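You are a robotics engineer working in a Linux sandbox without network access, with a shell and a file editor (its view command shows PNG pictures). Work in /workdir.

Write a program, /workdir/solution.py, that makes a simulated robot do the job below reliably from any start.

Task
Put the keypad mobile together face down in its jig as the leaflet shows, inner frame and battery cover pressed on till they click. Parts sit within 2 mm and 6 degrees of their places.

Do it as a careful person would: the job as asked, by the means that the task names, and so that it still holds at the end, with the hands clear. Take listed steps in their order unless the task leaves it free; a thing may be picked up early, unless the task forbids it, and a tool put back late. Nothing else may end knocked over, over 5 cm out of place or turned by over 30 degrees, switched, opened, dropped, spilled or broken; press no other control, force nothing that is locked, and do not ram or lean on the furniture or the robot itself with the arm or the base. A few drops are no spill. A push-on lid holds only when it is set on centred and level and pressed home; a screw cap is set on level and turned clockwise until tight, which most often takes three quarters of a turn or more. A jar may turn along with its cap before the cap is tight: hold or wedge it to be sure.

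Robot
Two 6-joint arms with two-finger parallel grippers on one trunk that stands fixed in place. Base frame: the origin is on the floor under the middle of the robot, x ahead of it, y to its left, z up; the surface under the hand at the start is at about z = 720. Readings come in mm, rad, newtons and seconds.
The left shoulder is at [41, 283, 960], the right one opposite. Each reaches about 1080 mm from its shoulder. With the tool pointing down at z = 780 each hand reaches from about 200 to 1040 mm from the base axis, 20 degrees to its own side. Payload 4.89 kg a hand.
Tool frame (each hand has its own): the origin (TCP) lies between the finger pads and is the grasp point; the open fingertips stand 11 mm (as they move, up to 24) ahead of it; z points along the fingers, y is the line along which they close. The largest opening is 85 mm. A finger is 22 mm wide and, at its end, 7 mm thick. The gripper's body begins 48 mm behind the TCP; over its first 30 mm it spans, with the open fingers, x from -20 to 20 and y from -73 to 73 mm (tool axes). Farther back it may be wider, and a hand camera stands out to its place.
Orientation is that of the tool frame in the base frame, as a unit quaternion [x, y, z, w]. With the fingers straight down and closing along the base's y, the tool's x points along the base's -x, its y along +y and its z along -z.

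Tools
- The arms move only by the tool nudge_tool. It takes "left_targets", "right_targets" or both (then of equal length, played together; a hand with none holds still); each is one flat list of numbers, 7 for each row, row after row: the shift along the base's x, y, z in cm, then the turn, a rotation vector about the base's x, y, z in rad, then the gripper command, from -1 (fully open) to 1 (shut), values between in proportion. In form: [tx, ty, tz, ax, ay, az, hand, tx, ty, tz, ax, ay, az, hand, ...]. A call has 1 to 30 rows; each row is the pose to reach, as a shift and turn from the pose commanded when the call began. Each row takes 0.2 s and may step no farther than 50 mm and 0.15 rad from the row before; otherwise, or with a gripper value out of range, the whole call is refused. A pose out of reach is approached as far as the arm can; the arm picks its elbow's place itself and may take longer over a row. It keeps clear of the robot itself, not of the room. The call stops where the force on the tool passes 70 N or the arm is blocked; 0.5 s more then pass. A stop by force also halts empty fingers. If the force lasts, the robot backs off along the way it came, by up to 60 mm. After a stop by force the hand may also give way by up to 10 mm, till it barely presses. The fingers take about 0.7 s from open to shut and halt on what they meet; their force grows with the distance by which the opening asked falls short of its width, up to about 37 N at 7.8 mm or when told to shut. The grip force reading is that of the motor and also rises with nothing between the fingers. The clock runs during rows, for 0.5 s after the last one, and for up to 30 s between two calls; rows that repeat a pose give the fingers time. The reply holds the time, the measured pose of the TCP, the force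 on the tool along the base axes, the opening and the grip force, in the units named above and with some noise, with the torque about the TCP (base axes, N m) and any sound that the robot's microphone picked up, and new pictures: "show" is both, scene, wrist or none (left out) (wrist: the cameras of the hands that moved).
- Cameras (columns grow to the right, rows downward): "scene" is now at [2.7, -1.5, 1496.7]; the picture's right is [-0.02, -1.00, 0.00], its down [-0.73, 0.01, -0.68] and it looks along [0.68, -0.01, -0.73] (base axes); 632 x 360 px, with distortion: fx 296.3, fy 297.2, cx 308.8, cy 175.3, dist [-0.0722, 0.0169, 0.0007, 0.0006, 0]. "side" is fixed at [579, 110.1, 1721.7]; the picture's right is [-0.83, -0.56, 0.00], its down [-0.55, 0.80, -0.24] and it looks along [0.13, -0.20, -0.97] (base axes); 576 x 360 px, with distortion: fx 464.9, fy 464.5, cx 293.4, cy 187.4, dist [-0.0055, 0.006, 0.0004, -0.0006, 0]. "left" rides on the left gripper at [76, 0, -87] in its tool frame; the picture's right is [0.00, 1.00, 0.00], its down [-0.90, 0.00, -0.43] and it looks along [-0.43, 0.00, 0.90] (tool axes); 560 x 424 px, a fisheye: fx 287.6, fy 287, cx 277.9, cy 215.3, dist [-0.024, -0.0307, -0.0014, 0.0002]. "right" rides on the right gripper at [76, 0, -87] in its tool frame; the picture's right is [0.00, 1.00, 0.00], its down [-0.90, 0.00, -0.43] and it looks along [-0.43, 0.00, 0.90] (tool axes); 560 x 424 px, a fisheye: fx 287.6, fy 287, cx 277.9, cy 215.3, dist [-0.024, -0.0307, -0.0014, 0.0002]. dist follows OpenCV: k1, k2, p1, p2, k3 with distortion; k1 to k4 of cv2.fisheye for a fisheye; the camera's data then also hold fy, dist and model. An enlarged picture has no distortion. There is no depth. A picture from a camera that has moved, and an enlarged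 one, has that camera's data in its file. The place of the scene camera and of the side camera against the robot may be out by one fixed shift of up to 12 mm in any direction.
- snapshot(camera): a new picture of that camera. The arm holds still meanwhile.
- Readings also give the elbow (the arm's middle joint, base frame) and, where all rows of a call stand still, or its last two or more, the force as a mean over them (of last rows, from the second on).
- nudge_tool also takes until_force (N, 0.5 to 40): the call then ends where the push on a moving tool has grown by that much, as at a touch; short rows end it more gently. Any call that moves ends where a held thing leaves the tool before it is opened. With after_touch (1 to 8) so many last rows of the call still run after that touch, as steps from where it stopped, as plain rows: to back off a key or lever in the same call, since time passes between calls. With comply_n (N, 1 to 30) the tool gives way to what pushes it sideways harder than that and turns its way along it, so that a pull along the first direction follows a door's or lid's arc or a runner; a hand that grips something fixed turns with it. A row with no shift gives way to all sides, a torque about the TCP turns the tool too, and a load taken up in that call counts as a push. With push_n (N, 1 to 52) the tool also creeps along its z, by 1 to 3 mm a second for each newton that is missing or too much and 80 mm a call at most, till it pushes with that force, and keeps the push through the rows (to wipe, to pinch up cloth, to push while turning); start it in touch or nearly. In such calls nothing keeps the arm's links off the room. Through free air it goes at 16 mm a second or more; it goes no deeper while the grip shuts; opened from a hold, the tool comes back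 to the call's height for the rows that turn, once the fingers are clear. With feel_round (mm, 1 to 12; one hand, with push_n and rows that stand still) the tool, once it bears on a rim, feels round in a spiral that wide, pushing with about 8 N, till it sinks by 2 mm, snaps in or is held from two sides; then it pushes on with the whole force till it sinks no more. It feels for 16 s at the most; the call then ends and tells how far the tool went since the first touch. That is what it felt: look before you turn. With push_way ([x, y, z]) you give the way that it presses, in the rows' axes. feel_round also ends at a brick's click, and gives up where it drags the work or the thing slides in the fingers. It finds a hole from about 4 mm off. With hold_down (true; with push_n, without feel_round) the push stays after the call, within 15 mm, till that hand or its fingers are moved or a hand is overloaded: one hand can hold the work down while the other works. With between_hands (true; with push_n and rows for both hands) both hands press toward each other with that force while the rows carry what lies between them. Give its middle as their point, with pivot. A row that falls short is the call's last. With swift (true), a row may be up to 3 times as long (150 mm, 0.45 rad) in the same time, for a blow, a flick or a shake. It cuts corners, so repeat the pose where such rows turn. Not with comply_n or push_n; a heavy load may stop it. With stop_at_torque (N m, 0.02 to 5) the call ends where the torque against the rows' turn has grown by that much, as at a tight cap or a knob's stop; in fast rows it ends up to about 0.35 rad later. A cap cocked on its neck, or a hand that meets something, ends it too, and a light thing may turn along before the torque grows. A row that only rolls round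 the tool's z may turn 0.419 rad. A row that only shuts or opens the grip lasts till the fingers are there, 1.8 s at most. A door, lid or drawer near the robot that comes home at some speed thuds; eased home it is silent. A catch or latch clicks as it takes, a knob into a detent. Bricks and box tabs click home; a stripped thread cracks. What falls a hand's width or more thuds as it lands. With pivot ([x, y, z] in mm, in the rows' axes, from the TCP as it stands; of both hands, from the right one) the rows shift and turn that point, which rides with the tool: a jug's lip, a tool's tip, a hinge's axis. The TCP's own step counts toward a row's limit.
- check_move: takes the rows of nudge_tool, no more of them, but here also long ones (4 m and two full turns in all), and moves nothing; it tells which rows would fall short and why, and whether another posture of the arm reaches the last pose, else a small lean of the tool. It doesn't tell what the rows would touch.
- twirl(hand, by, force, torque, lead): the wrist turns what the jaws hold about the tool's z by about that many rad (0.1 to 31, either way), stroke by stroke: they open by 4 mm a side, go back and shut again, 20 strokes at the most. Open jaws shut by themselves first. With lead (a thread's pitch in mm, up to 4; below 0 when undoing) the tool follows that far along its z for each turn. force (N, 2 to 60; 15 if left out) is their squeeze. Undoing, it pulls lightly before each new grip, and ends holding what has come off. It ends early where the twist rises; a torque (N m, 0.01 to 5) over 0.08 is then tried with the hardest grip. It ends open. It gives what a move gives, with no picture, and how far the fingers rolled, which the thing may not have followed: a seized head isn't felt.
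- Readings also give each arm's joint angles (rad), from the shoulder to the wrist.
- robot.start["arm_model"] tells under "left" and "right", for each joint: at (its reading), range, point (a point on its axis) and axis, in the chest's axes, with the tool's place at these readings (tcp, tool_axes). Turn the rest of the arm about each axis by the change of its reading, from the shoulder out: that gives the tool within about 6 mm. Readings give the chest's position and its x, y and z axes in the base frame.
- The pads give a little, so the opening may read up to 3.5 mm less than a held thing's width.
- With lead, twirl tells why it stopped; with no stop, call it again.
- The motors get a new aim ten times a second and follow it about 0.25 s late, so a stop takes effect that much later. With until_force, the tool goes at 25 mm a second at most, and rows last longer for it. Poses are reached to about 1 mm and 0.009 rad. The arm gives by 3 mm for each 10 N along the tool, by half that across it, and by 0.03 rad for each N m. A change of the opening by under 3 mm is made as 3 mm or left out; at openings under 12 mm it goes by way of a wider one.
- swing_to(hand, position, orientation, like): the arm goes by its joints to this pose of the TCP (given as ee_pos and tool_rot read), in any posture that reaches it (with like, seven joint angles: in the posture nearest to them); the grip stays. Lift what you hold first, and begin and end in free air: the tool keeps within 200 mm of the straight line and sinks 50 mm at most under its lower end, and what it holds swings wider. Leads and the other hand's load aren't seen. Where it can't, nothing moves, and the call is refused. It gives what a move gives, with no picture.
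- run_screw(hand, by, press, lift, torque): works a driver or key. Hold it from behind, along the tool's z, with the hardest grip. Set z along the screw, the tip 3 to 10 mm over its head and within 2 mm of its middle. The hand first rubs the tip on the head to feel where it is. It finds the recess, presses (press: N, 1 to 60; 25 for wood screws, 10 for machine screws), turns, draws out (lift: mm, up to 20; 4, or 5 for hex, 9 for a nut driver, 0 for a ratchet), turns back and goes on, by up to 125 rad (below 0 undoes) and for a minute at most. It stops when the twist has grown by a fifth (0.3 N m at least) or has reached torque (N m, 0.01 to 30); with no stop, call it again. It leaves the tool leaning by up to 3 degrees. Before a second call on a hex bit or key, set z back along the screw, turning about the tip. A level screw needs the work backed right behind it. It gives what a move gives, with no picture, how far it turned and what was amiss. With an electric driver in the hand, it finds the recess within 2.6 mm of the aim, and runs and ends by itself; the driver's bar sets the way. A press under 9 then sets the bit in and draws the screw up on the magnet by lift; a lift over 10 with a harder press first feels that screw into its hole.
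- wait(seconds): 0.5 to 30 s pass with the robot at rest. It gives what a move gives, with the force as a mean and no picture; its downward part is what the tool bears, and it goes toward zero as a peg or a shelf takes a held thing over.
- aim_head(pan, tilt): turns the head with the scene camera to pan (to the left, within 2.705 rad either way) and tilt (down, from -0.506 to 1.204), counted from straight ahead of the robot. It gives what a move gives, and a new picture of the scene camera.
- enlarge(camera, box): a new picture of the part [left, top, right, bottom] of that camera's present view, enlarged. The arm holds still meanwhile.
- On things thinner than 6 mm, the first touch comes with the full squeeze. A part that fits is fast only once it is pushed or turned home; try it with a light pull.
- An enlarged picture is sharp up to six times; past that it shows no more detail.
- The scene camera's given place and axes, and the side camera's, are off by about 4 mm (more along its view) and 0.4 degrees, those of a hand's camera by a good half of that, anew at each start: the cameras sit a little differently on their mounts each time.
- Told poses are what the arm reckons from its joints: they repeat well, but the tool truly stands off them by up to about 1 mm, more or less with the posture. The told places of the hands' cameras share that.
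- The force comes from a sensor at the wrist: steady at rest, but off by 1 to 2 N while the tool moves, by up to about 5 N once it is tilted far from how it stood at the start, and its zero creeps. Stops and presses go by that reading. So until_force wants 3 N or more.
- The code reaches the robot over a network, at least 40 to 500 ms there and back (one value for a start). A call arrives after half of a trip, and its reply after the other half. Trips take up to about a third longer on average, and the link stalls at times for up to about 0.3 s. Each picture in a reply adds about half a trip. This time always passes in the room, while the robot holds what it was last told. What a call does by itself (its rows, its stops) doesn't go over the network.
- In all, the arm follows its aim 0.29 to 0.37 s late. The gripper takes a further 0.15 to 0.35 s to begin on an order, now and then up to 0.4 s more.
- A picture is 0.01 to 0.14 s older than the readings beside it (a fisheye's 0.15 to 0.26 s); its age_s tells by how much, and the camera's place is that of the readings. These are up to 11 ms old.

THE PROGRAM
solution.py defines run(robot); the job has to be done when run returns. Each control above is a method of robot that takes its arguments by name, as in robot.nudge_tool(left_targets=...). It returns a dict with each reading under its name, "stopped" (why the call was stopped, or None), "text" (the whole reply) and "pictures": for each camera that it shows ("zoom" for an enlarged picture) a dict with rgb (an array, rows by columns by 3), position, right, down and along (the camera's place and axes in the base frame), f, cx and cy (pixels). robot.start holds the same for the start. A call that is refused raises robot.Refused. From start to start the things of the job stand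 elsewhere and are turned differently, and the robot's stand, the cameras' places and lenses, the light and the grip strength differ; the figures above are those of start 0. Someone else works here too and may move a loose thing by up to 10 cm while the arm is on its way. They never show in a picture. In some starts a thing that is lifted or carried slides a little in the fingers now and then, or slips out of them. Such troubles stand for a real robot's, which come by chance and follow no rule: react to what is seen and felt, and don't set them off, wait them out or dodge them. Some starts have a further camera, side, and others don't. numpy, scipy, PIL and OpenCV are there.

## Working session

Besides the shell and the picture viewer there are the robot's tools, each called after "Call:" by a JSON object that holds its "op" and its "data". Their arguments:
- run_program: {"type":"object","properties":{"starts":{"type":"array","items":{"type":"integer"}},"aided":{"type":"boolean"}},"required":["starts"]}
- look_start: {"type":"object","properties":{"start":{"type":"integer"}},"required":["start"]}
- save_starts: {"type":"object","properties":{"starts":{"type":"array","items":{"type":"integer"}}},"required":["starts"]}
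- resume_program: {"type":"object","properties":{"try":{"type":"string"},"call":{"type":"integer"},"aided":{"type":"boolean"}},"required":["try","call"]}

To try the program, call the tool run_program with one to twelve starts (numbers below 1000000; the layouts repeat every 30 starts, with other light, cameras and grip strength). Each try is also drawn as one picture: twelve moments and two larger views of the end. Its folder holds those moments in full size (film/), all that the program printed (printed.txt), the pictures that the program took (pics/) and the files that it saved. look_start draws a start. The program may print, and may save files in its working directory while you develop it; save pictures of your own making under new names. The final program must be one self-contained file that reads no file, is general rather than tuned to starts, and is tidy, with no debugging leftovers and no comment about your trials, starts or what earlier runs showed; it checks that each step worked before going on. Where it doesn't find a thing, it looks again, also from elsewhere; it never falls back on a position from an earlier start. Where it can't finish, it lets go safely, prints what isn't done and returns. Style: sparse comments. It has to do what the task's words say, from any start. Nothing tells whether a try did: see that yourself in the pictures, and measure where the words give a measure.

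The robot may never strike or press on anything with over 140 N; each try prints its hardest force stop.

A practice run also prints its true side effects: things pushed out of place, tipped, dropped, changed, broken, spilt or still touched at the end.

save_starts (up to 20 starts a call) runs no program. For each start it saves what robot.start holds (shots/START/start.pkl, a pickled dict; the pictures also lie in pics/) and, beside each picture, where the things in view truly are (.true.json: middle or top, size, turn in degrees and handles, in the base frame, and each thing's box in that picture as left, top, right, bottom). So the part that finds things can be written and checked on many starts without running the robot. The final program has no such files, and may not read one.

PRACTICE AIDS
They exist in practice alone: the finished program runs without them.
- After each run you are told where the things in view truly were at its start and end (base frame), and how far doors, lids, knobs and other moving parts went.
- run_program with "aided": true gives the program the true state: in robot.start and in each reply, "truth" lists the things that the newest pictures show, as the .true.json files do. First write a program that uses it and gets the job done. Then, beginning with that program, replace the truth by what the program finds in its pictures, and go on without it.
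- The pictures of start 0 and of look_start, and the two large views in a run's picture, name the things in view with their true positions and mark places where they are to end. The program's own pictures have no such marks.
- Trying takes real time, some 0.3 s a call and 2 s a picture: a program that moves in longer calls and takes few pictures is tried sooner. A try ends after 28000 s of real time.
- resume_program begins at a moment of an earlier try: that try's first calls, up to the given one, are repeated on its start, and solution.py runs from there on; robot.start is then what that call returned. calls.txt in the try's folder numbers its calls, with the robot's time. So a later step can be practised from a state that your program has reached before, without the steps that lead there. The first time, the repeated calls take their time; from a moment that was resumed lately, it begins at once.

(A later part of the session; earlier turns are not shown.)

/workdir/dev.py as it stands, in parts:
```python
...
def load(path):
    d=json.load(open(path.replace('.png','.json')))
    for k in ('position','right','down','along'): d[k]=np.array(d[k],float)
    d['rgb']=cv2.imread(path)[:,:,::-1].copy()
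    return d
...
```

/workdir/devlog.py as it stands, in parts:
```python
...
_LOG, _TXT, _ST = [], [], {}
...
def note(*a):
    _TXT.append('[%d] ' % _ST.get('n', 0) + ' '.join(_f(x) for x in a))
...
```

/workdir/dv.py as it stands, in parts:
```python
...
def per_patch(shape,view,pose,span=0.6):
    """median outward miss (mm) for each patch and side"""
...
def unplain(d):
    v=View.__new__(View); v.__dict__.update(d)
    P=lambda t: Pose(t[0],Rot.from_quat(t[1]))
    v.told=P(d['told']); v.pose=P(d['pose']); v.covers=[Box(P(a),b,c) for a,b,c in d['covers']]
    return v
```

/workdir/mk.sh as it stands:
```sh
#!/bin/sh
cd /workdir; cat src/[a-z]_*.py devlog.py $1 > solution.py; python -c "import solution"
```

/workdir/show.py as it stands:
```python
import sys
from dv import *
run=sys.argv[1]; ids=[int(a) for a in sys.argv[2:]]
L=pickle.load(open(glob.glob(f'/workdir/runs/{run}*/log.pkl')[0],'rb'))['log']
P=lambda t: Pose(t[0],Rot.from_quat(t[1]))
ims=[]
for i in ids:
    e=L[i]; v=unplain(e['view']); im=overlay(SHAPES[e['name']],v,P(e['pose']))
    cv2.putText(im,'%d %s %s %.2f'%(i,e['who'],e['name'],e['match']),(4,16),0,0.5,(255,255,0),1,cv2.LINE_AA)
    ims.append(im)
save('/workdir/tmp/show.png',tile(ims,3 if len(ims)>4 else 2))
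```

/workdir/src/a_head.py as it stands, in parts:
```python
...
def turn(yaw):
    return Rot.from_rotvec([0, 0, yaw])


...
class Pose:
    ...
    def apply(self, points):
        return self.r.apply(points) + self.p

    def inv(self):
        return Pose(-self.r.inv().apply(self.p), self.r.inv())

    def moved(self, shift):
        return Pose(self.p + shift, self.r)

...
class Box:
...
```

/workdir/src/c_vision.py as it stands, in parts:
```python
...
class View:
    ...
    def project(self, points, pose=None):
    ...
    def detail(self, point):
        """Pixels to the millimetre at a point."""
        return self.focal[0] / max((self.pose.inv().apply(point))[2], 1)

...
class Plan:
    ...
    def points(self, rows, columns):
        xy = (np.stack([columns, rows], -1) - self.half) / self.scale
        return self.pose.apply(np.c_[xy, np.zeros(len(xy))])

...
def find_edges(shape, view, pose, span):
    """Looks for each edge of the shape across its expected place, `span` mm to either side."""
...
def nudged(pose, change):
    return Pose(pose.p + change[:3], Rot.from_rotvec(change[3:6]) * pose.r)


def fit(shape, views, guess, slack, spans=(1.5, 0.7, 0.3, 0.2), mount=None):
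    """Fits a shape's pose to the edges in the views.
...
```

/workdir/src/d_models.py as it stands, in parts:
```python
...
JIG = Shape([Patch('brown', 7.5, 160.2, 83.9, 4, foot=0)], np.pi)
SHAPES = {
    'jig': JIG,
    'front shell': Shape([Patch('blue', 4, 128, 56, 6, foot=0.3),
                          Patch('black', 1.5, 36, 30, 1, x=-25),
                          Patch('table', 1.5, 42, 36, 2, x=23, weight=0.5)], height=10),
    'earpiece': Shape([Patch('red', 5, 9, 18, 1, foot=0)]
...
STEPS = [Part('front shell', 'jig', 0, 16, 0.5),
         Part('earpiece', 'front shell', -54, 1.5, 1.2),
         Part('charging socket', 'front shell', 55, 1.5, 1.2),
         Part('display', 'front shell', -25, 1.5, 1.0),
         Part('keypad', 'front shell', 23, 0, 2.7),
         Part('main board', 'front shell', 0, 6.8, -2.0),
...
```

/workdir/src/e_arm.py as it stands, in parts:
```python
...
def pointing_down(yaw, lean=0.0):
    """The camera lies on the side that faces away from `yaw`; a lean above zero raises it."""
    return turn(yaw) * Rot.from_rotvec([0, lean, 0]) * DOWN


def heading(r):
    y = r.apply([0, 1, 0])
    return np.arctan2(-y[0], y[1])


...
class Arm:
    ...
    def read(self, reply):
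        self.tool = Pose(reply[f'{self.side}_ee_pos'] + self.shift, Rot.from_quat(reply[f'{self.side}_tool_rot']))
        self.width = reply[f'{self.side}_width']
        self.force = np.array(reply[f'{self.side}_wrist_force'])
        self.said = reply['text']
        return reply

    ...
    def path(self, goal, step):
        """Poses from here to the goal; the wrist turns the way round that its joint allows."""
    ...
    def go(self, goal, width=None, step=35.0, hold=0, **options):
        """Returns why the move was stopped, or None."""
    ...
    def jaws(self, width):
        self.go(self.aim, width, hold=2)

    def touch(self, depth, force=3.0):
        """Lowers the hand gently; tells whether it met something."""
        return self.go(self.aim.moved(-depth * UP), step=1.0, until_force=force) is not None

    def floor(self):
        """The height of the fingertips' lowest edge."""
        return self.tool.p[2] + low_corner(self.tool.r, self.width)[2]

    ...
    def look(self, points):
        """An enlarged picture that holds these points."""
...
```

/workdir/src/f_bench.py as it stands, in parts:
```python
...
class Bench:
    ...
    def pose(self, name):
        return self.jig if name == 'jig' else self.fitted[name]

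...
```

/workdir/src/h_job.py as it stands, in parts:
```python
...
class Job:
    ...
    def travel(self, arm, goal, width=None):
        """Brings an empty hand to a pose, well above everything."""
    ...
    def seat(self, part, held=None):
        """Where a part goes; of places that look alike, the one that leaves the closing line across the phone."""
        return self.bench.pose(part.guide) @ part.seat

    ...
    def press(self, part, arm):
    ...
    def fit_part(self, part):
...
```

```bash
cd /workdir && cat runs/016_start0/notes.txt | cut -c1-260
```

```text
[38] chart 35s missing [] jig [790.17  19.45 720.  ] y-90.1 t0.0
[48] == front shell
[48] plan front shell right True 0 0.00 0.00 0.00
[52]   spot#8 pick front shell [ 708.89 -133.84  720.63] y3.7 t0.1 d [0.95 0.05 0.63] m 0.91
[56] gripped 56.00 h 0.90 floor 719.74
[57]   spot#9 pick front shell [ 709.13 -133.18  719.74] y4.1 t0.0 d [0.24 0.65 0.01] m 0.60
[61]   spot#10 sight jig [790.43  19.7  720.37] y-89.9 t0.0 d [0.27 0.25 0.37] m 0.91
[61]   spot#11 place front shell [790.22  19.61 756.35] y-90.0 t0.2 d [0.03 0.32 0.81] m 0.92
[61] held [-0.52  0.21 21.46] y179.7 t179.9 -> [-0.21  0.24 20.65] y-180.0 t179.7
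[64] proud front shell 0.39 [0.15 0.   0.39] [ 0.2 -0.5  0.9] 0.87
[68]   spot#12 sight jig [790.56  19.84 721.44] y-89.9 t0.0 d [0.4  0.39 1.44] m 0.98
[68]   spot#13 place front shell [790.41  19.65 737.69] y-89.6 t0.1 d [-0.15 -0.18  0.25] m 0.91
[68] sits [ 0.18 -0.15  0.25] y0.3 t0.2
[68] == earpiece
[68] plan earpiece left False 1 0.00 0.00 0.00
[73]   spot#14 pick earpiece [814.03 244.4  720.01] y-19.4 t0.0 d [ 0.87 -0.05  0.01] m 1.00
[80] gripped 8.70 h 0.26 floor 720.03
[81]   spot#15 pick earpiece [814.17 244.92 720.03] y-19.7 t0.0 d [ 0.13  0.52 -0.  ] m 1.00
[88] plan earpiece left True 2 0.00 -7.50 0.00
[92]   spot#16 pick earpiece [678.67  19.39 719.99] y-90.0 t0.0 d [-1.5  -0.06 -0.01] m 1.00
[96] gripped 18.10 h 1.37 floor 720.07
[97]   spot#17 pick earpiece [678.35  19.41 720.07] y-90.8 t0.0 d [-0.32  0.02 -0.  ] m 0.98
[101]   spot#18 sight front shell [790.06  19.58 737.1 ] y-89.8 t0.0 d [-0.5  -0.25 -0.34] m 0.90
[102]   spot#19 place earpiece [790.36  73.42 759.07] y-90.0 t0.1 d [-0.02  0.02  0.01] m 0.97
[102] held [-8.07 -0.1  26.31] y0.8 t179.8 -> [-8.09 -0.08 26.31] y0.8 t179.8
[106] proud earpiece 0.24 [ 0.08 -0.25  0.24] [0.2 0.3 1.4] 0.03
[110]   spot#20 sight front shell [790.62  19.21 737.78] y-89.8 t0.0 d [ 0.05 -0.62  0.34] m 0.93
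[110]   spot#21 place earpiece [790.61  73.26 739.34] y-89.5 t0.5 d [0.16 0.05 0.02] m 1.00
[110] sits [-0.05  0.16  0.02] y0.3 t0.4
[110] == charging socket
[110] plan charging socket left True 0 0.00 -7.50 0.00
[114]   spot#22 pick charging socket [533.73 -43.97 719.99] y-48.0 t0.0 d [ 1.56  0.58 -0.01] m 0.95
[120] gripped 14.10 h 0.55 floor 720.15
[121]   spot#23 pick charging socket [533.7  -44.35 720.15] y-47.7 t0.0 d [-0.03 -0.38 -0.  ] m 1.00
[125]   spot#24 sight front shell [790.53  19.21 737.35] y-89.9 t0.0 d [-0.04 -0.62 -0.09] m 0.93
[126]   spot#25 place charging socket [789.51 -35.2  759.04] y-89.9 t0.1 d [ 0.   -0.    0.01] m 0.97
[126] held [-7.48 -0.07 25.55] y179.6 t179.9 -> [-7.48 -0.07 25.54] y179.6 t179.9
[131] proud charging socket 0.82 [ 0.47 -0.75  0.82] [-0.4  0.1  1.5] 0.01
[135]   spot#26 sight front shell [790.65  19.43 737.71] y-89.9 t0.0 d [ 0.08 -0.4   0.27] m 0.92
[135]   spot#27 place charging socket [791.02 -36.16 738.81] y-90.8 t0.3 d [ 0.26 -0.58 -0.38] m 0.98
[135] sits [ 0.59  0.26 -0.38] y-0.9 t0.2
[135] == display
[135] plan display left True 2 0.00 0.00 0.00
[139]   spot#28 pick display [928.66 146.04 720.53] y146.1 t0.0 d [1.58 0.44 0.53] m 0.98
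[145] gripped 35.90 h 0.79 floor 720.12
[146]   spot#29 pick display [928.51 145.33 720.13] y145.9 t0.1 d [-0.15 -0.71  0.01] m 0.79
[150]   spot#30 sight front shell [790.58  19.23 736.98] y-89.8 t0.0 d [ 0.02 -0.6  -0.45] m 0.90
[151]   spot#31 place display [789.52  44.51 759.22] y-89.8 t0.2 d [-0.13 -0.27  0.39] m 0.98
[151] held [-0.14 -0.24 24.57] y0.3 t179.5 -> [ 0.13 -0.11 24.18] y0.1 t179.5
[155] proud display 1.32 [0.44 0.05 1.32] [ 0.3 -0.1  1.7] 0.49
[159]   spot#32 sight front shell [790.57  19.24 737.65] y-89.8 t0.0 d [ 0.   -0.59  0.21] m 0.89
[159]   spot#33 place display [790.89  43.83 739.82] y-89.8 t0.3 d [ 0.39 -0.4   0.65] m 0.99
[159] sits [0.4  0.39 0.65] y0.1 t0.3
[159] == keypad
[159] plan keypad left True 0 0.00 0.00 0.00
[163]   spot#34 pick keypad [911.38 249.7  720.29] y83.2 t0.0 d [1.21 1.02 0.29] m 0.93
[168] gripped 38.40 h 2.76 floor 720.16
[169]   spot#35 pick keypad [911.54 249.59 720.16] y83.3 t0.0 d [ 0.16 -0.11 -0.  ] m 0.89
[174]   spot#36 sight front shell [790.3   19.23 737.08] y-89.8 t0.0 d [-0.27 -0.59 -0.36] m 0.95
[175]   spot#37 place keypad [789.39  -3.29 757.42] y-90.0 t0.0 d [-0.06 -0.1  -0.15] m 0.79
[175] held [-0.54 -0.02 26.24] y180.0 t179.6 -> [-0.65 -0.08 26.38] y-180.0 t179.7
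[180] proud keypad 0.04 [ 0.31 -0.11  0.04] [-0.3  0.7  1. ] 0.19
[184]   spot#38 sight front shell [790.76  19.14 737.5 ] y-90.1 t0.0 d [ 0.19 -0.69  0.06] m 0.94
[184]   spot#39 place keypad [790.33  -3.73 737.26] y-90.1 t0.3 d [-0.4   0.13 -0.23] m 1.00
[184] sits [-0.13 -0.4  -0.23] y0.0 t0.2
[184] == main board
[184] plan main board left True 2 0.00 0.00 0.00
[189]   spot#40 pick main board [888.69  40.41 727.66] y-81.6 t0.1 d [ 0.74  0.96 -0.34] m 0.90
[193] gripped 44.10 h -1.64 floor 720.21
[194]   spot#41 pick main board [888.37  40.76 728.21] y-82.1 t0.1 d [-0.32  0.35 -0.  ] m 0.79
[198]   spot#42 sight front shell [790.89  18.94 736.57] y-90.0 t0.0 d [ 0.32 -0.89 -0.87] m 0.94
[198]   spot#43 place main board [789.3   64.4  764.72] y-90.0 t1.2 d [ 0.06 -0.02 -0.09] m 0.90
[198] held [-0.37 -0.06 20.98] y0.2 t179.5 -> [-0.35 -0.12 21.08] y0.2 t178.6
[202] proud main board -0.04 [ 0.03  0.15 -0.04] [0.1 0.1 1.3] 0.11
[206]   spot#44 sight front shell [790.63  19.44 737.35] y-90.1 t0.1 d [ 0.06 -0.39 -0.09] m 0.95
[206]   spot#45 place main board [791.04  18.91 743.78] y-90.1 t0.1 d [ 0.41 -0.52 -0.37] m 0.92
[206] sits [ 0.52  0.41 -0.37] y0.0 t0.0
[206] == inner frame
[206] plan inner frame left True 2 0.00 0.00 0.00
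[210]   spot#46 pick inner frame [885.54  38.99 720.  ] y-93.4 t0.0 d [-2.4  -0.46  0.  ] m 0.27
```

```bash
cd /workdir && cat > tmp/x4.py <<'EOF'
RESUME=('016',206)
def experiment(job):
    job.bench.loose['inner frame']=Pose([671,188,720],turn(np.radians(8)))
    for part in STEPS[6:]:
        job.fit_part(part)
EOF
./mk.sh tmp/x4.py
```

```text
(no output)
```

Call:
{"op": "resume_program", "data": {"try": "016_start0", "call": 206}}

```text
start 0: the program ran to its end; ended at 385 s after 24 calls; force stops 0; side effects: none; picture: runs/017_start0/film.png
truly, at the start (base frame, mm): blue front shell middle [709.0, -133.0, 725.0], turned 4.0 degrees; red earpiece middle [814.0, 245.0, 722.0], turned -19.0 degrees; silver charging socket middle [533.0, -44.0, 722.0], turned -48.0 degrees; white display middle [928.0, 146.0, 722.0], turned 146.0 degrees; grey keypad middle [911.0, 249.0, 723.0], turned 83.0 degrees; green main board middle [888.0, 41.0, 730.0], turned -82.0 degrees; yellow torch lamp middle [612.0, -190.0, 723.0], turned 129.0 degrees; black phone camera middle [939.0, -180.0, 723.0], turned -93.0 degrees; gold vibration motor middle [936.0, -72.0, 723.0], turned -107.0 degrees; orange ringer middle [827.0, -126.0, 723.0], turned 133.0 degrees; keypad mobile battery middle [787.0, -278.0, 723.0], turned 12.0 degrees; grey inner frame middle [671.0, 188.0, 725.0], turned 8.0 degrees; blue battery cover middle [661.0, 314.0, 724.0], turned -168.0 degrees; return label middle [823.0, 355.0, 795.0], turned -90.0 degrees; brown mailer right inner wall middle [672.0, 417.0, 721.0], turned to 0.0 degrees (shut 90.0, open 0.0); brown mailer right wall top middle [672.0, 449.0, 721.0], turned to 0.0 degrees (shut 90.0, open 0.0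)
truly, at the end (base frame, mm): blue front shell middle [790.0, 19.0, 741.0], turned -90.0 degrees; red earpiece middle [790.0, 73.0, 740.0], turned -90.0 degrees; silver charging socket middle [790.0, -36.0, 740.0], turned -90.0 degrees; white display middle [790.0, 44.0, 740.0], turned -90.0 degrees; grey keypad middle [790.0, -3.0, 740.0], turned -90.0 degrees; green main board middle [790.0, 19.0, 745.0], turned -90.0 degrees; yellow torch lamp middle [612.0, -190.0, 723.0], turned 129.0 degrees; black phone camera middle [939.0, -180.0, 723.0], turned -93.0 degrees; gold vibration motor middle [936.0, -72.0, 723.0], turned -107.0 degrees; orange ringer middle [827.0, -126.0, 723.0], turned 133.0 degrees; keypad mobile battery middle [787.0, -278.0, 723.0], turned 12.0 degrees; grey inner frame middle [790.0, 19.0, 746.0], turned -90.0 degrees; blue battery cover middle [661.0, 314.0, 724.0], turned -168.0 degrees; main board rest middle [888.0, 41.0, 724.0], turned -82.0 degrees; keypad mobile leaflet middle [1098.0, -43.0, 853.0], turned -95.0 degrees; return label middle [823.0, 355.0, 795.0], turned -90.0 degrees
truly, parts that move: brown mailer right inner wall turns from 90 (shut) to 0 (open) degrees: 0 at the start, 0 to 0 on the way, 0 at the end; brown mailer right wall top turns from 90 (shut) to 0 (open) degrees: 0 at the start, 0 to 0 on the way, 0 at the end; brown mailer right front ear turns from 90 (shut) to 0 (open) degrees: -0 at the start, -0 to -0 on the way, -0 at the end; brown mailer front wall turns from 90 (shut) to 0 (open) degrees: 0 at the start, 0 to 0 on the way, 0 at the end; brown mailer right outer wall turns from 90 (shut) to 0 (open) degrees: -0 at the start, -0 to -0 on the way, -0 at the end; brown mailer right lid wing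 turns from 90 (shut) to 0 (open) degrees: 0 at the start, 0 to 0 on the way, 0 at the end
Traceback (most recent call last):
  File "solution.py", line 1174, in run
    (_resumed if RESUME else _run)(_Robot(robot))
    ~~~~~~~~~~~~~~~~~~~~~~~~~~~~~~^^^^^^^^^^^^^^^
  File "solution.py", line 1165, in _resumed
    if 'experiment' in globals(): return experiment(job)
                                         ~~~~~~~~~~^^^^^
  File "solution.py", line 1185, in experiment
    job.fit_part(part)
    ~~~~~~~~~~~~^^^^^^
  File "solution.py", line 1151, in _fit_part2
    return _fit_part(self, part)
  File "solution.py", line 1075, in fit_part
    return self.place(grasp, held, goal)
           ~~~~~~~~~~^^^^^^^^^^^^^^^^^^^
  File "solution.py", line 1039, in place
    guide, view = self.sight(part, arm, [part.shape.box(seat, 2)], part.shape.box(seat, 5).corners())
                  ~~~~~~~~~~^^^^^^^^^^^^^^^^^^^^^^^^^^^^^^^^^^^^^^^^^^^^^^^^^^^^^^^^^^^^^^^^^^^^^^^^^
  File "solution.py", line 1009, in sight
    raise Trouble(f'the {part.guide} is not seen in its place')
<run_path>.Trouble: the front shell is not seen in its place

real 50s cpu 2s
```

```bash
cd /workdir && cat runs/017_start0/notes.txt | cut -c1-220
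```

```text
[206] == inner frame
[206] plan inner frame left True 2 0.00 0.00 0.00
[211]   spot#0 pick inner frame [671.25 188.13 720.18] y7.8 t0.0 d [0.25 0.13 0.18] m 0.86
[217] gripped 56.00 h 1.57 floor 720.14
[218]   spot#1 pick inner frame [671.38 187.74 720.14] y8.0 t0.1 d [ 0.13 -0.39  0.  ] m 0.81
[223]   spot#2 sight front shell [790.69  19.23 736.82] y-89.9 t0.0 d [ 0.12 -0.6  -0.61] m 0.94
[223]   spot#3 place inner frame [719.87  19.62 761.89] y-90.4 t0.1 d [ 0.09 -0.25  0.75] m 0.98
[223] held [ 0.01 -0.   22.16] y-0.1 t179.9 -> [ 0.26 -0.1  21.41] y0.1 t179.8
[226] proud inner frame 1.96 [-0.33 -0.15  1.96] [0.2 0.3 1.2] 0.79
[230]   spot#4 sight front shell [789.89  14.55 737.44] y-90.0 t0.0 d [-0.68 -5.28 -0.  ] m 0.07
```

```bash
cd /workdir && tail -3 runs/017_start0/calls.txt; head -3 runs/017_start0/calls.txt; cat > tmp/x5.py <<'EOF'
RESUME=('016',206)
def experiment(job):
    _ST['n']=230
    arm=job.arms[0]; bench=job.bench
    arm.read(job.robot.wait(seconds=0.5)); arm.aim=arm.tool
    part=STEPS[6]
    del bench.loose[part.name]
    bench.fitted[part.name]=job.seat(part)
    job.press(part,arm)
    for part in STEPS[7:12]:
        job.fit_part(part)
EOF
./mk.sh tmp/x5.py
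```

```text
228 384.3 s nudge_tool
229 385.2 s nudge_tool
230 385.3 s enlarge
1 2.5 s nudge_tool
2 3.6 s nudge_tool
3 3.7 s enlarge
```

Call:
{"op": "resume_program", "data": {"try": "017_start0", "call": 230}}

```text
start 0: the program ran to its end; ended at 581 s after 129 calls; force stops 0; side effects: none; picture: runs/018_start0/film.png
truly, at the start (base frame, mm): blue front shell middle [709.0, -133.0, 725.0], turned 4.0 degrees; red earpiece middle [814.0, 245.0, 722.0], turned -19.0 degrees; silver charging socket middle [533.0, -44.0, 722.0], turned -48.0 degrees; white display middle [928.0, 146.0, 722.0], turned 146.0 degrees; grey keypad middle [911.0, 249.0, 723.0], turned 83.0 degrees; green main board middle [888.0, 41.0, 730.0], turned -82.0 degrees; yellow torch lamp middle [612.0, -190.0, 723.0], turned 129.0 degrees; black phone camera middle [939.0, -180.0, 723.0], turned -93.0 degrees; gold vibration motor middle [936.0, -72.0, 723.0], turned -107.0 degrees; orange ringer middle [827.0, -126.0, 723.0], turned 133.0 degrees; keypad mobile battery middle [787.0, -278.0, 723.0], turned 12.0 degrees; grey inner frame middle [671.0, 188.0, 725.0], turned 8.0 degrees; blue battery cover middle [661.0, 314.0, 724.0], turned -168.0 degrees; return label middle [823.0, 355.0, 795.0], turned -90.0 degrees; brown mailer right inner wall middle [672.0, 417.0, 721.0], turned to 0.0 degrees (shut 90.0, open 0.0); brown mailer right wall top middle [672.0, 449.0, 721.0], turned to 0.0 degrees (shut 90.0, open 0.0)
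truly, at the end (base frame, mm): blue front shell middle [790.0, 19.0, 741.0], turned -90.0 degrees; green main board middle [790.0, 19.0, 745.0], turned -90.0 degrees; yellow torch lamp middle [790.0, 73.0, 752.0], turned 90.0 degrees; black phone camera middle [790.0, 60.0, 751.0], turned 1.0 degrees; gold vibration motor middle [790.0, 24.0, 752.0], turned 163.0 degrees; orange ringer middle [787.0, 41.0, 752.0], turned 92.0 degrees; keypad mobile battery middle [790.0, -12.0, 751.0], turned -90.0 degrees; grey inner frame middle [790.0, 19.0, 745.0], turned -90.0 degrees; blue battery cover middle [661.0, 314.0, 724.0], turned -168.0 degrees; main board rest middle [888.0, 41.0, 724.0], turned -82.0 degrees; keypad mobile leaflet middle [1098.0, -43.0, 853.0], turned -95.0 degrees; brown mailer right front ear middle [587.0, 490.0, 721.0], turned to -0.0 degrees (shut 90.0, open 0.0); brown mailer front wall middle [586.0, 610.0, 721.0], turned to 0.0 degrees (shut 90.0, open 0.0); return label middle [823.0, 355.0, 795.0], turned -90.0 degrees; label feeder middle [866.0, 355.0, 757.0], turned -90.0 degrees; brown mailer right outer wall middle [672.0, 482.0, 721.0], turned to -0.0 degrees (shut 90.0, open 0.0)
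truly, parts that move: brown mailer right inner wall turns from 90 (shut) to 0 (open) degrees: 0 at the start, 0 to 0 on the way, 0 at the end; brown mailer right wall top turns from 90 (shut) to 0 (open) degrees: 0 at the start, 0 to 0 on the way, 0 at the end; brown mailer right outer wall turns from 90 (shut) to 0 (open) degrees: -0 at the start, -0 to -0 on the way, -0 at the end; brown mailer right back ear turns from 90 (shut) to 0 (open) degrees: 0 at the start, 0 to 0 on the way, 0 at the end; brown mailer right front ear turns from 90 (shut) to 0 (open) degrees: -0 at the start, -0 to -0 on the way, -0 at the end; brown mailer front wall turns from 90 (shut) to 0 (open) degrees: 0 at the start, 0 to 0 on the way, 0 at the end; brown mailer left front ear turns from 90 (shut) to 0 (open) degrees: -0 at the start, -0 to -0 on the way, -0 at the end
real 219s cpu 4s
```

```bash
cd /workdir && cat runs/018_start0/notes.txt | cut -c1-420
```

```text
[235] touch 9.66
[236]   SOUND heard: snap
[236] press 8.25 [-5.   3.6 32.5] ['time_s: 397.1', 'head pan, tilt: [-0.017, 0.82]', 'heard: snap']
[241] touch 8.56
[242] press 7.95 [-6.9  4.2 34.1] ['time_s: 408.6', 'head pan, tilt: [-0.017, 0.82]']
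[247] touch 6.26
[248] press 5.56 [-5.8  4.7 31. ] ['time_s: 420.7', 'head pan, tilt: [-0.017, 0.82]']
[249] == camera
[249] plan camera right True 0 0.00 0.00 0.00
[254]   spot#0 pick camera [ 939.5  -180.59  719.97] y-3.1 t0.0 d [ 0.34  0.97 -0.03] m 0.87
[258] gripped 12.00 h 1.11 floor 719.87
[259]   spot#1 pick camera [ 939.44 -180.15  719.87] y-2.6 t0.0 d [-0.06  0.44  0.  ] m 0.94
[263]   spot#2 sight inner frame [790.25  18.74 741.79] y-89.9 t0.0 d [-0.32 -1.09  0.35] m 1.00
[264]   spot#3 place camera [790.4   60.5  768.18] y85.9 t0.7 d [-0.02  0.02  0.01] m 0.85
[264] held [ 0.41  0.18 26.13] y-179.9 t179.8 -> [ 0.39  0.19 26.12] y-175.3 t179.8
[267] proud camera 0.95 [-0.23 -0.12  0.95] [ 0.1 -0.3  1. ] 0.03
[271]   spot#4 sight inner frame [790.46  18.79 742.32] y-90.0 t0.0 d [-0.11 -1.03  0.88] m 1.00
[271]   spot#5 place camera [790.68  59.07 749.16] y90.6 t0.3 d [0.23 0.28 0.03] m 0.98
[271] sits [ 0.28 -0.23  0.03] y0.6 t0.3
[271] == vibration motor
[271] plan vibration motor right True 0 -6.00 0.00 0.00
[275]   spot#6 pick vibration motor [937.08 -72.54 720.  ] y0.0 t0.0 d [ 1.91  1.01 -0.  ] m 1.00
[280] gripped 12.70 h 1.21 floor 719.79
[281]   spot#7 pick vibration motor [937.33 -72.64 719.79] y0.0 t0.0 d [ 0.25 -0.1  -0.  ] m 1.00
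[285]   spot#8 sight inner frame [790.82  20.31 741.65] y-90.0 t0.0 d [0.26 0.49 0.21] m 0.61
[286]   spot#9 place vibration motor [791.2   23.29 768.15] y-89.6 t0.5 d [ 0.02 -0.03 -0.05] m 1.00
[286] held [-0.07  0.16 27.37] y-179.6 t174.0 -> [-0.09  0.18 27.42] y-179.6 t174.0
[290] proud vibration motor 1.19 [-0.15 -0.65  1.19] [-0.3 -0.6  1.7] 0.06
[294]   spot#10 sight inner frame [790.84  19.38 742.5 ] y-89.9 t0.0 d [ 0.28 -0.45  1.06] m 0.94
[294]   spot#11 place vibration motor [790.94  23.08 749.3 ] y-89.9 t0.1 d [0.1  0.2  0.01] m 0.52
[294] sits [-0.2   0.11  0.01] y0.0 t0.1
[294] == torch lamp
[294] plan torch lamp right True 2 0.00 0.00 0.00
[299]   spot#12 pick torch lamp [ 612.22 -189.94  720.02] y-50.7 t0.0 d [0.05 0.61 0.02] m 1.00
[303] gripped 19.90 h 1.45 floor 719.73
[304]   spot#13 pick torch lamp [ 612.1  -190.05  719.73] y-50.6 t0.0 d [-0.11 -0.12  0.  ] m 0.81
[308]   spot#14 sight inner frame [790.59  18.58 741.78] y-89.9 t0.0 d [ 0.02 -1.25  0.34] m 0.98
[309]   spot#15 place torch lamp [790.22  89.15 768.26] y-89.4 t0.3 d [ 0.   -0.01  0.03] m 0.79
[309] held [ 0.17  0.24 26.37] y0.3 t179.7 -> [ 0.17  0.24 26.34] y0.3 t179.7
[313] proud torch lamp 1.34 [-0.08 -0.33  1.34] [ 0.1 -0.1  1.3] 0.03
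[317]   spot#16 sight inner frame [790.78  18.79 742.38] y-90.0 t0.0 d [ 0.21 -1.04  0.95] m 1.00
[317]   spot#17 place torch lamp [790.61  72.92 749.3 ] y-89.2 t0.1 d [-0.2  -0.36  0.06] m 0.59
[317] sits [ 0.36 -0.2   0.06] y0.8 t0.1
[317] == ringer
[317] plan ringer right True 2 0.00 0.00 0.00
[321]   spot#18 pick ringer [ 827.36 -126.89  720.2 ] y-46.9 t0.0 d [0.27 1.35 0.2 ] m 1.00
[325] gripped 30.00 h 1.62 floor 719.91
[326]   spot#19 pick ringer [ 827.35 -126.5   719.91] y-46.9 t0.0 d [-0.02  0.39 -0.  ] m 1.00
[330]   spot#20 sight inner frame [790.06  18.63 741.76] y-90.0 t0.0 d [-0.51 -1.2   0.32] m 0.99
[331]   spot#21 place ringer [792.39  42.35 768.69] y-89.4 t0.6 d [ 2.26  0.12 -0.02] m 0.84
[331] held [-0.35  0.12 25.89] y0.2 t179.5 -> [-0.43 -2.14 25.88] y0.2 t179.4
[334] proud ringer 0.73 [-0.17  0.04  0.73] [-0.4 -0.2  0.9] 2.26
[338]   spot#22 sight inner frame [790.45  18.82 742.38] y-90.0 t0.0 d [-0.12 -1.01  0.95] m 1.00
[338]   spot#23 place ringer [787.62  40.87 749.43] y-89.5 t0.7 d [-2.83  0.06  0.23] m 0.91
[338] sits [-0.06 -2.83  0.23] y0.5 t0.6
[338] == battery
[338] plan battery right True 0 0.00 0.00 0.00
[342]   spot#24 pick battery [ 787.39 -277.82  720.23] y11.8 t0.1 d [ 1.84 -0.35  0.23] m 0.96
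[346] gripped 44.10 h 1.74 floor 719.99
[347]   spot#25 pick battery [ 786.87 -277.19  720.  ] y12.4 t0.0 d [-0.52  0.63  0.01] m 0.94
[351]   spot#26 sight inner frame [790.57  19.52 741.11] y-90.0 t0.0 d [ 0.   -0.3  -0.32] m 0.98
[352]   spot#27 place battery [790.58 -11.32 768.78] y-89.8 t0.3 d [-0.03  0.18  0.28] m 0.98
[352] held [ 0.34  0.31 24.31] y179.8 t179.6 -> [ 0.52  0.28 24.03] y179.9 t179.4
[355] proud battery 0.58 [-0.17 -0.04  0.58] [-0.2 -0.4  0.9] 0.33
[359]   spot#28 sight inner frame [790.32  19.25 741.98] y-90.1 t0.0 d [-0.25 -0.58  0.54] m 0.99
[359]   spot#29 place battery [790.12 -12.21 749.57] y-89.7 t0.1 d [-0.14  0.54  0.78] m 0.96
[359] sits [-0.54 -0.14  0.78] y0.4 t0.1
```

```bash
cd /workdir && python show.py 018 3 8 11 15 17 21
```

```text
(no output)
```

View /workdir/tmp/show.png

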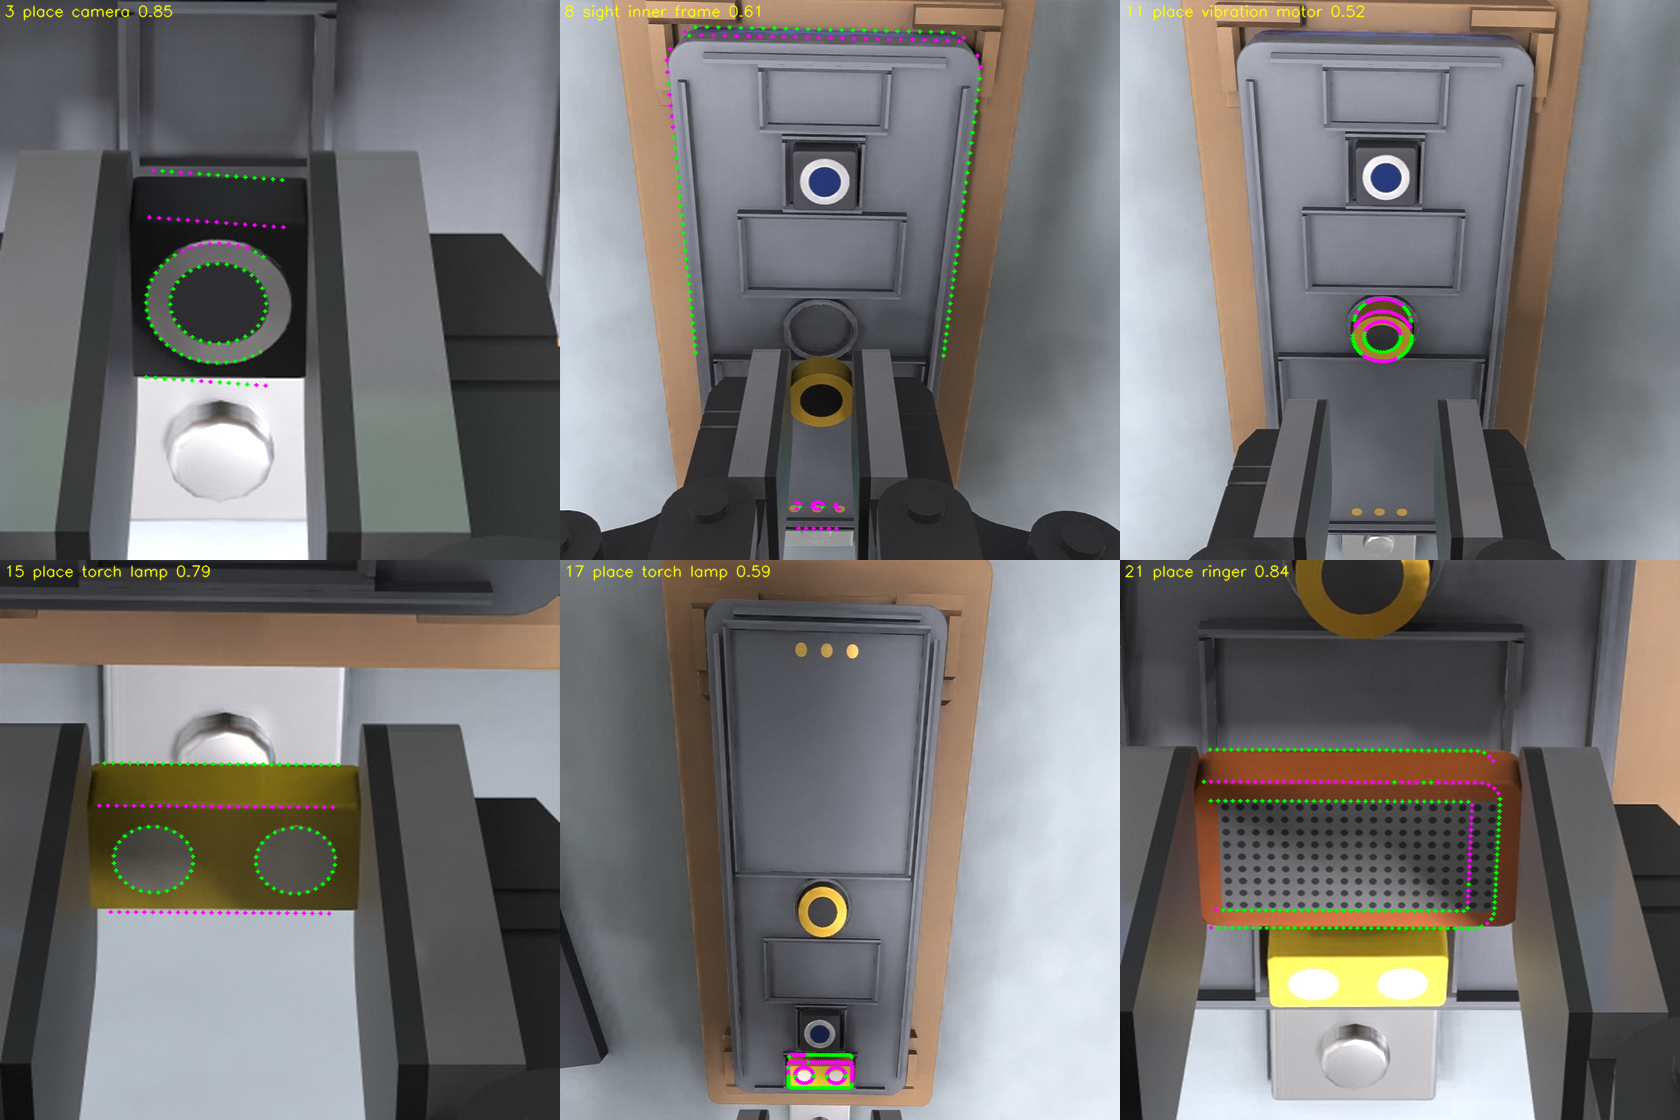

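```bash
cd /workdir && cat > tmp/b1.py <<'EOF'
import sys; sys.path.insert(0,'/workdir')
from dv import *
from scipy.optimize import least_squares
np.set_printoptions(precision=2, suppress=True, linewidth=200)
P=lambda t: Pose(t[0],Rot.from_quat(t[1]))
def LL(r): return pickle.load(open(glob.glob(f'/workdir/runs/{r}*/log.pkl')[0],'rb'))
A=LL('016'); B=LL('018')
st=A['states'][48]; arms={d['side']:d for d in st['arms']}
dec=lambda o: Pose(o[1],Rot.from_quat(o[2]))
jig=dec(st['bench']['jig'])
data={'right':[], 'left':[]}
for i,e in enumerate(A['log']):
    if i<8:
        s='right' if i<4 else 'left'; v=unplain(e['view']); v.told=v.told.moved(arms[s]['shift']); v.pose=v.told@dec(arms[s]['mount']); v.covers=[]; data[s].append(v)
    elif e['who']=='sight': data['right' if i<14 else 'left'].append(unplain(e['view']))
for e in B['log']:
    if e['who']=='sight': data['right'].append(unplain(e['view']))
for s,views in data.items():
    E=[]
    for v in views:
        v.covers=v.covers+[Box(jig,[-69,-33,0],[69,33,34])] if len(v.covers) else []
        p,sup,iv,_=fit(JIG,[v],jig,[3,3,2,.002,.002,.02],(2.5,1.5,.7,.4,.3))
        idx,at,ac,w=find_edges(JIG,v,p,0.5); 
        m=((v.project(p.apply(JIG.points[idx]))-at)*ac).sum(1)/v.detail(p.p)
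        ok=(w>0.5)&(np.abs(m)<0.3)
        E.append((v,idx[ok],at[ok],ac[ok]))
        print(s,'cam z %.0f'%v.pose.p[2],'yaw %.0f'%np.degrees(heading(v.covers[0].pose.r) if v.covers else 0),p.p-jig.p,'%.2f %.2f'%(sup,iv),'ends',(np.abs(JIG.normals[idx[ok],0])>.9).sum(),'foot',JIG.foot[idx[ok]].sum())
    m0=dec(arms[s]['mount'])
    def res(x):
        mount=nudged(m0,x[:6]); j=nudged(jig,np.r_[x[6:9],0,0,x[9]])
        pts=JIG.points+JIG.normals*[x[10]/2,x[11]/2,0]+np.outer(~JIG.foot,[0,0,x[12]])
        out=[]
        for k,(v,idx,at,ac) in enumerate(E):
            d=x[13+6*k:19+6*k]
            out.append(((v.project(j.apply(pts[idx]),nudged(v.told,d)@mount)-at)*ac).sum(1)/v.detail(jig.p)/0.15)
            out.append(d/[.2,.2,.15,.0007,.0007,.0007])
        out.append(x[:6]/[3,3,3,.004,.004,.004]); out.append(x[8:9]/0.2)
        return np.concatenate(out)
    r=least_squares(res,np.zeros(13+6*len(E)),loss='soft_l1',x_scale='jac')
    x=r.x; C=np.sqrt(np.diag(np.linalg.inv(r.jac.T@r.jac)))
    print(s,'mount d (tool axes)',dec(arms[s]['camera']).r.apply(x[:3]),x[3:6]*1000,'jig',x[6:9],'dims',x[10:13],'sd',C[:3],C[10:13])
    print(x[13:].reshape(-1,6)[:,:3].std(0))
EOF
python tmp/b1.py
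```

```text
right cam z 937 yaw 0 [0.04 0.24 0.2 ] 1.00 1.00 ends 67 foot 0
right cam z 938 yaw 0 [ 0.01 -0.01 -0.12] 1.00 0.99 ends 80 foot 78
right cam z 938 yaw 0 [ 0.08  0.15 -0.15] 0.98 0.83 ends 57 foot 95
right cam z 938 yaw 0 [ 0.02 -0.07  0.26] 0.97 1.00 ends 63 foot 0
right cam z 865 yaw -90 [0.26 0.25 0.37] 0.91 0.53 ends 26 foot 0
right cam z 884 yaw -89 [0.4  0.39 1.47] 0.99 0.69 ends 28 foot 0
right cam z 882 yaw 91 [ 0.12 -0.04  0.59] 0.99 0.59 ends 0 foot 0
right cam z 902 yaw 95 [ 0.33 -0.01  1.29] 1.00 0.67 ends 7 foot 0
right cam z 875 yaw -89 [0.53 0.02 0.49] 1.00 0.40 ends 0 foot 0
right cam z 895 yaw -89 [0.54 0.02 1.34] 1.00 0.43 ends 0 foot 0
right cam z 883 yaw 91 [ 0.34 -0.68  0.66] 1.00 0.59 ends 0 foot 0
right cam z 903 yaw 91 [0.51 0.18 1.46] 1.00 0.63 ends 0 foot 0
right cam z 882 yaw 91 [-0.19 -0.02  0.58] 0.99 0.45 ends 0 foot 0
right cam z 902 yaw 90 [ 0.2  -0.02  1.18] 1.00 0.47 ends 0 foot 0
right cam z 881 yaw -90 [0.23 0.02 0.68] 0.99 0.48 ends 0 foot 0
right cam z 900 yaw -90 [0.07 0.02 1.34] 1.00 0.53 ends 0 foot 0
right mount d (tool axes) [ 0.06 -0.02  0.27] [-0.65 -0.43  1.62] jig [0.26 0.13 0.01] dims [0.22 0.15 0.1 ] sd [0.18 0.15 0.33] [0.18 0.1  0.23]
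[0.19 0.18 0.51]
left cam z 935 yaw 0 [0.05 0.08 0.24] 0.95 1.00 ends 68 foot 0
left cam z 935 yaw 0 [ 0.04 -0.01 -0.16] 1.00 0.99 ends 80 foot 78
left cam z 934 yaw 0 [ 0.11 -0.24 -0.24] 0.99 0.99 ends 78 foot 80
left cam z 935 yaw 0 [ 0.04 -0.21  0.24] 0.95 1.00 ends 67 foot 0
left cam z 870 yaw 91 [ 0.05 -0.03  0.93] 1.00 0.58 ends 0 foot 0
left cam z 888 yaw 91 [ 0.26 -0.02  1.64] 1.00 0.60 ends 0 foot 0
left cam z 869 yaw -90 [0.2  0.03 0.94] 1.00 0.58 ends 0 foot 0
left cam z 888 yaw -90 [0.14 1.07 1.45] 1.00 0.63 ends 0 foot 0
left cam z 868 yaw 90 [ 0.06 -0.02  0.63] 1.00 0.42 ends 0 foot 0
left cam z 888 yaw 90 [ 0.2  -0.02  1.48] 1.00 0.47 ends 0 foot 0
left cam z 868 yaw -90 [-0.06  0.02  0.61] 1.00 0.41 ends 0 foot 0
left cam z 886 yaw -90 [0.06 0.02 1.18] 1.00 0.46 ends 0 foot 0
left cam z 870 yaw 90 [ 0.16 -0.02  0.58] 1.00 0.52 ends 0 foot 0
left cam z 888 yaw 90 [-0.11 -0.    1.01] 1.00 0.37 ends 1 foot 0
left mount d (tool axes) [ 0.26 -0.08  0.96] [-2.02  0.33  0.6 ] jig [ 0.12 -0.15  0.  ] dims [-0.22 -0.1   0.05] sd [0.18 0.17 0.36] [0.23 0.12 0.21]
[0.1  0.07 0.48]
```

```bash
cd /workdir && python - <<'EOF'
s=open('tmp/b1.py').read()
s=s.replace("for s,views in data.items():\n","for s,views in data.items():\n    views=views[:4]+views[4::2]\n").replace("        print(s,'cam z","        0 and print(s,'cam z")
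s=s.replace("    print(x[13:]","    print(x[13:].reshape(-1,6)[:,:3].T);print(x[13:]")
open('tmp/b1.py','w').write(s)
EOF
python tmp/b1.py; cat > tmp/b2.py <<'EOF'
import sys; sys.path.insert(0,'/workdir')
from dv import *
np.set_printoptions(precision=2, suppress=True, linewidth=200)
P=lambda t: Pose(t[0],Rot.from_quat(t[1]))
from collections import defaultdict
R=defaultdict(list)
for r in sys.argv[1:]:
  for f in glob.glob(f'/workdir/runs/{r}*/log.pkl'):
    L=pickle.load(open(f,'rb'))['log']
    for i,e in enumerate(L):
        if e['who']!='pick' or e['match']<0.55: continue
        v=unplain(e['view']); sh=SHAPES[e['name']]; p0=P(e['pose'])
        p,s,iv,_=fit(sh,[v],p0,[3,3,5,.002,.002,.1],(1.5,1,.7,.4,.3,.3))
        print(r,i,e['name'],'cam %.0f'%(v.pose.p[2]-720),'z %.2f'%(p.p[2]-720),'%.2f'%s,{int(k):x for k,x in list(per_patch(sh,v,p).items())[:3]})
EOF
python tmp/b2.py 016 017 018 | sed 's/array//g' | cut -c1-200
```

```text
right mount d (tool axes) [ 0.   -0.02  0.25] [-0.78 -0.28  0.33] jig [0.2  0.16 0.  ] dims [-0.09 -0.03  0.26] sd [0.2  0.17 0.36] [0.21 0.11 0.23]
[[ 0.18 -0.09 -0.02  0.08 -0.    0.04 -0.6  -0.13  0.28  0.  ]
 [-0.2   0.19 -0.   -0.27 -0.02  0.   -0.    0.45  0.   -0.  ]
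 [ 0.22  0.42  0.59 -0.09  0.06 -0.06 -0.04 -0.15 -0.08 -0.23]]
[0.22 0.19 0.25]
left mount d (tool axes) [ 0.27 -0.15  0.73] [-2.18  0.62  0.26] jig [ 0.12 -0.21  0.  ] dims [-0.26 -0.13  0.1 ] sd [0.2  0.18 0.36] [0.21 0.11 0.22]
[[-0.01 -0.21  0.04  0.06  0.02 -0.03 -0.01  0.2  -0.08]
 [-0.01 -0.18  0.05  0.12  0.   -0.    0.   -0.    0.  ]
 [ 0.01  0.38  0.54  0.09 -0.36 -0.33 -0.08 -0.03  0.01]]
[0.1  0.08 0.28]
016 8 front shell cam 154 z 0.84 0.91 {0: ([ nan, 0.01, 0.  , 0.01]), 1: ([-0.02, -0.  , -0.06, -0.06]), 2: ([-0.1 ,   nan,  0.07, -0.26])}
016 9 front shell cam 109 z 0.67 0.87 {0: ([nan, nan, -0., -0.]), 1: ([ 0.04,  0.05, -0.02, -0.03]), 2: ([-0.11,  0.2 , -0.17, -0.25])}
016 14 earpiece cam 154 z 0.09 1.00 {0: ([-0.08,  0.  ,   nan, -0.15]), 1: ([-0.  , -0.01, -0.01, -0.02]), 2: ([ 0.  , -0.  , -0.05,  0.03])}
016 15 earpiece cam 109 z -0.09 1.00 {0: ([  nan,   nan,   nan, -0.24]), 1: ([ 0.01,  0.01,  0.05, -0.02]), 2: ([0.  , 0.  , 0.  , 0.03])}
016 16 earpiece cam 155 z -0.03 1.00 {0: ([-0.22,   nan,  0.02,  0.04]), 1: ([-0.03,  0.01, -0.01, -0.02]), 2: ([-0.02,  0.02, -0.02,  0.03])}
016 17 earpiece cam 111 z -2.46 0.94 {0: ([-0.09,   nan,   nan,   nan]), 1: ([ 0.14, -0.12,  0.27, -0.23]), 2: ([0.04, 0.01, 0.02, 0.03])}
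016 22 charging socket cam 155 z -0.19 0.95 {0: ([  nan, -0.27, -0.19,  0.01]), 1: ([ 0.01, -0.  ,  0.02,  0.02])}
016 23 charging socket cam 110 z 0.13 1.00 {0: ([  nan, -0.23,   nan,   nan]), 1: ([ 0.01, -0.  ,  0.02,  0.02])}
016 28 display cam 154 z 0.78 0.98 {0: ([-0.04,   nan,  0.  , -0.  ]), 1: ([nan, nan, nan, nan]), 2: ([ 0.12, -0.02,  0.06,  0.03])}
016 29 display cam 109 z 0.80 0.94 {0: ([-0.03,   nan, -0.  ,  0.  ]), 1: ([nan, nan, nan, nan]), 2: ([ 0.15, -0.02,  0.05,  0.06])}
016 34 keypad cam 156 z 0.42 0.92 {0: ([  nan, -0.04, -0.  ,  0.  ]), 1: ([0.01, 0.09, 0.11, 0.1 ]), 2: ([-0.03,  0.03,  0.09, -0.1 ])}
016 35 keypad cam 111 z -0.36 0.78 {0: ([  nan,  0.04,  0.02, -0.16]), 1: ([ 0.19, -0.04, -0.49, -0.47]), 2: ([ 0.06, -0.09, -0.35,  0.24])}
016 40 main board cam 158 z 7.55 0.90 {0: ([-0.25,   nan, -0.01, -0.02]), 1: ([ 0.03, -0.06, -0.01,  0.09]), 2: ([ 0.48, -0.55,  0.03,  0.07])}
016 41 main board cam 114 z 8.23 0.78 {0: ([-0.28,   nan,  0.01, -0.04]), 1: ([ 0.08, -0.13, -0.02,  0.16]), 2: ([ 0.63,  0.26, -0.04,  0.26])}
017 0 inner frame cam 151 z 1.08 0.96 {0: ([-0.03,   nan, -0.02, -0.19]), 6: ([ 0.02, -0.04,  0.01, -0.03]), 7: ([ 0.02, -0.05, -0.01, -0.02])}
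017 1 inner frame cam 106 z 1.09 0.96 {0: ([ 0.  ,   nan, -0.  , -0.01]), 6: ([ 0.01, -0.05, -0.02,  0.  ]), 7: ([ 0.01, -0.07, -0.02,  0.01])}
018 0 camera cam 159 z -0.25 0.86 {0: ([  nan, -0.31, -0.01, -0.12]), 1: ([0.26, 0.  , 0.1 , 0.14]), 2: ([ 0.13, -0.05,  0.04,  0.05])}
018 1 camera cam 114 z 1.08 0.93 {0: ([  nan, -0.43,   nan,   nan]), 1: ([0.23, 0.02, 0.01,  nan]), 2: ([0.05, 0.04, 0.07, 0.08])}
018 6 vibration motor cam 152 z -0.29 1.00 {0: ([  nan, -0.02,  0.04,  0.05]), 1: ([ 0.13, -0.01,  0.03,  0.05])}
018 7 vibration motor cam 107 z -0.78 0.96 {0: ([nan, -0., nan, nan]), 1: ([ 0.2 , -0.01,  0.01,  0.15])}
018 12 torch lamp cam 159 z 0.08 1.00 {0: ([-0.25,   nan, -0.  , -0.  ]), 1: ([0.02, 0.11, 0.1 , 0.03]), 2: ([0.04, 0.09, 0.08, 0.09])}
018 13 torch lamp cam 114 z -2.36 0.90 {0: ([-0.02,   nan,   nan,   nan]), 1: ([ 0.26, -0.  ,  0.26, -0.02]), 2: ([ 0.25,  0.02, -0.02,  0.22])}
018 18 ringer cam 158 z 0.70 1.00 {0: ([-0.12,   nan,  0.01, -0.01]), 1: ([0.01, 0.01, 0.  , 0.04])}
018 19 ringer cam 114 z 0.65 1.00 {0: ([-0.2,  nan,  nan,  nan]), 1: ([-0.  ,  0.02,  0.03,  0.03])}
018 24 battery cam 158 z 0.59 0.94 {0: ([  nan, -0.28, -0.16, -0.03]), 1: ([0.04,  nan, 0.  , 0.09]), 2: ([ 0.01, -0.37,  0.03,  0.14])}
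018 25 battery cam 112 z 0.55 0.95 {0: ([  nan, -0.38, -0.18, -0.1 ]), 1: ([0.02,  nan, 0.02, 0.02]), 2: ([ 0.04, -0.35,  0.08,  0.04])}
```

```bash
cd /workdir && cat > tmp/x6.py <<'EOF'
RESUME=('016',206)
def experiment(job):
    arm=job.arms[1]; bench=job.bench; job.working=arm
    arm.read(job.robot.wait(seconds=0.5)); arm.aim=arm.tool
    j=bench.jig
    ims=[]
    for yaw,lean,x in ((0,-0.6,-35),(np.pi/2,-0.6,-22),(0,-0.6,20)):
        job.travel(arm,Pose(j.apply([x,0,60]),pointing_down(yaw,lean)),85)
        v=arm.look(j.apply([[x+a,b,c] for a in (-30,30) for b in (-28,28) for c in (20,35)]))
        ims.append(v.rgb)
    cv2.imwrite('side.png',np.hstack(ims)[:,:,::-1])
    for x,y in ((-54.5,0),(-22,0),(32,0),(-45,24),(0,60)):
        job.travel(arm,Pose(j.apply([x,y,42+24.6]),pointing_down(np.pi/2)),0)
        arm.jaws(0)
        arm.touch(45,4); note(x,y,arm.floor()); arm.go(Pose(j.apply([x,y,50+24.6]),arm.aim.r))
EOF
./mk.sh tmp/x6.py
```

```text
(no output)
```

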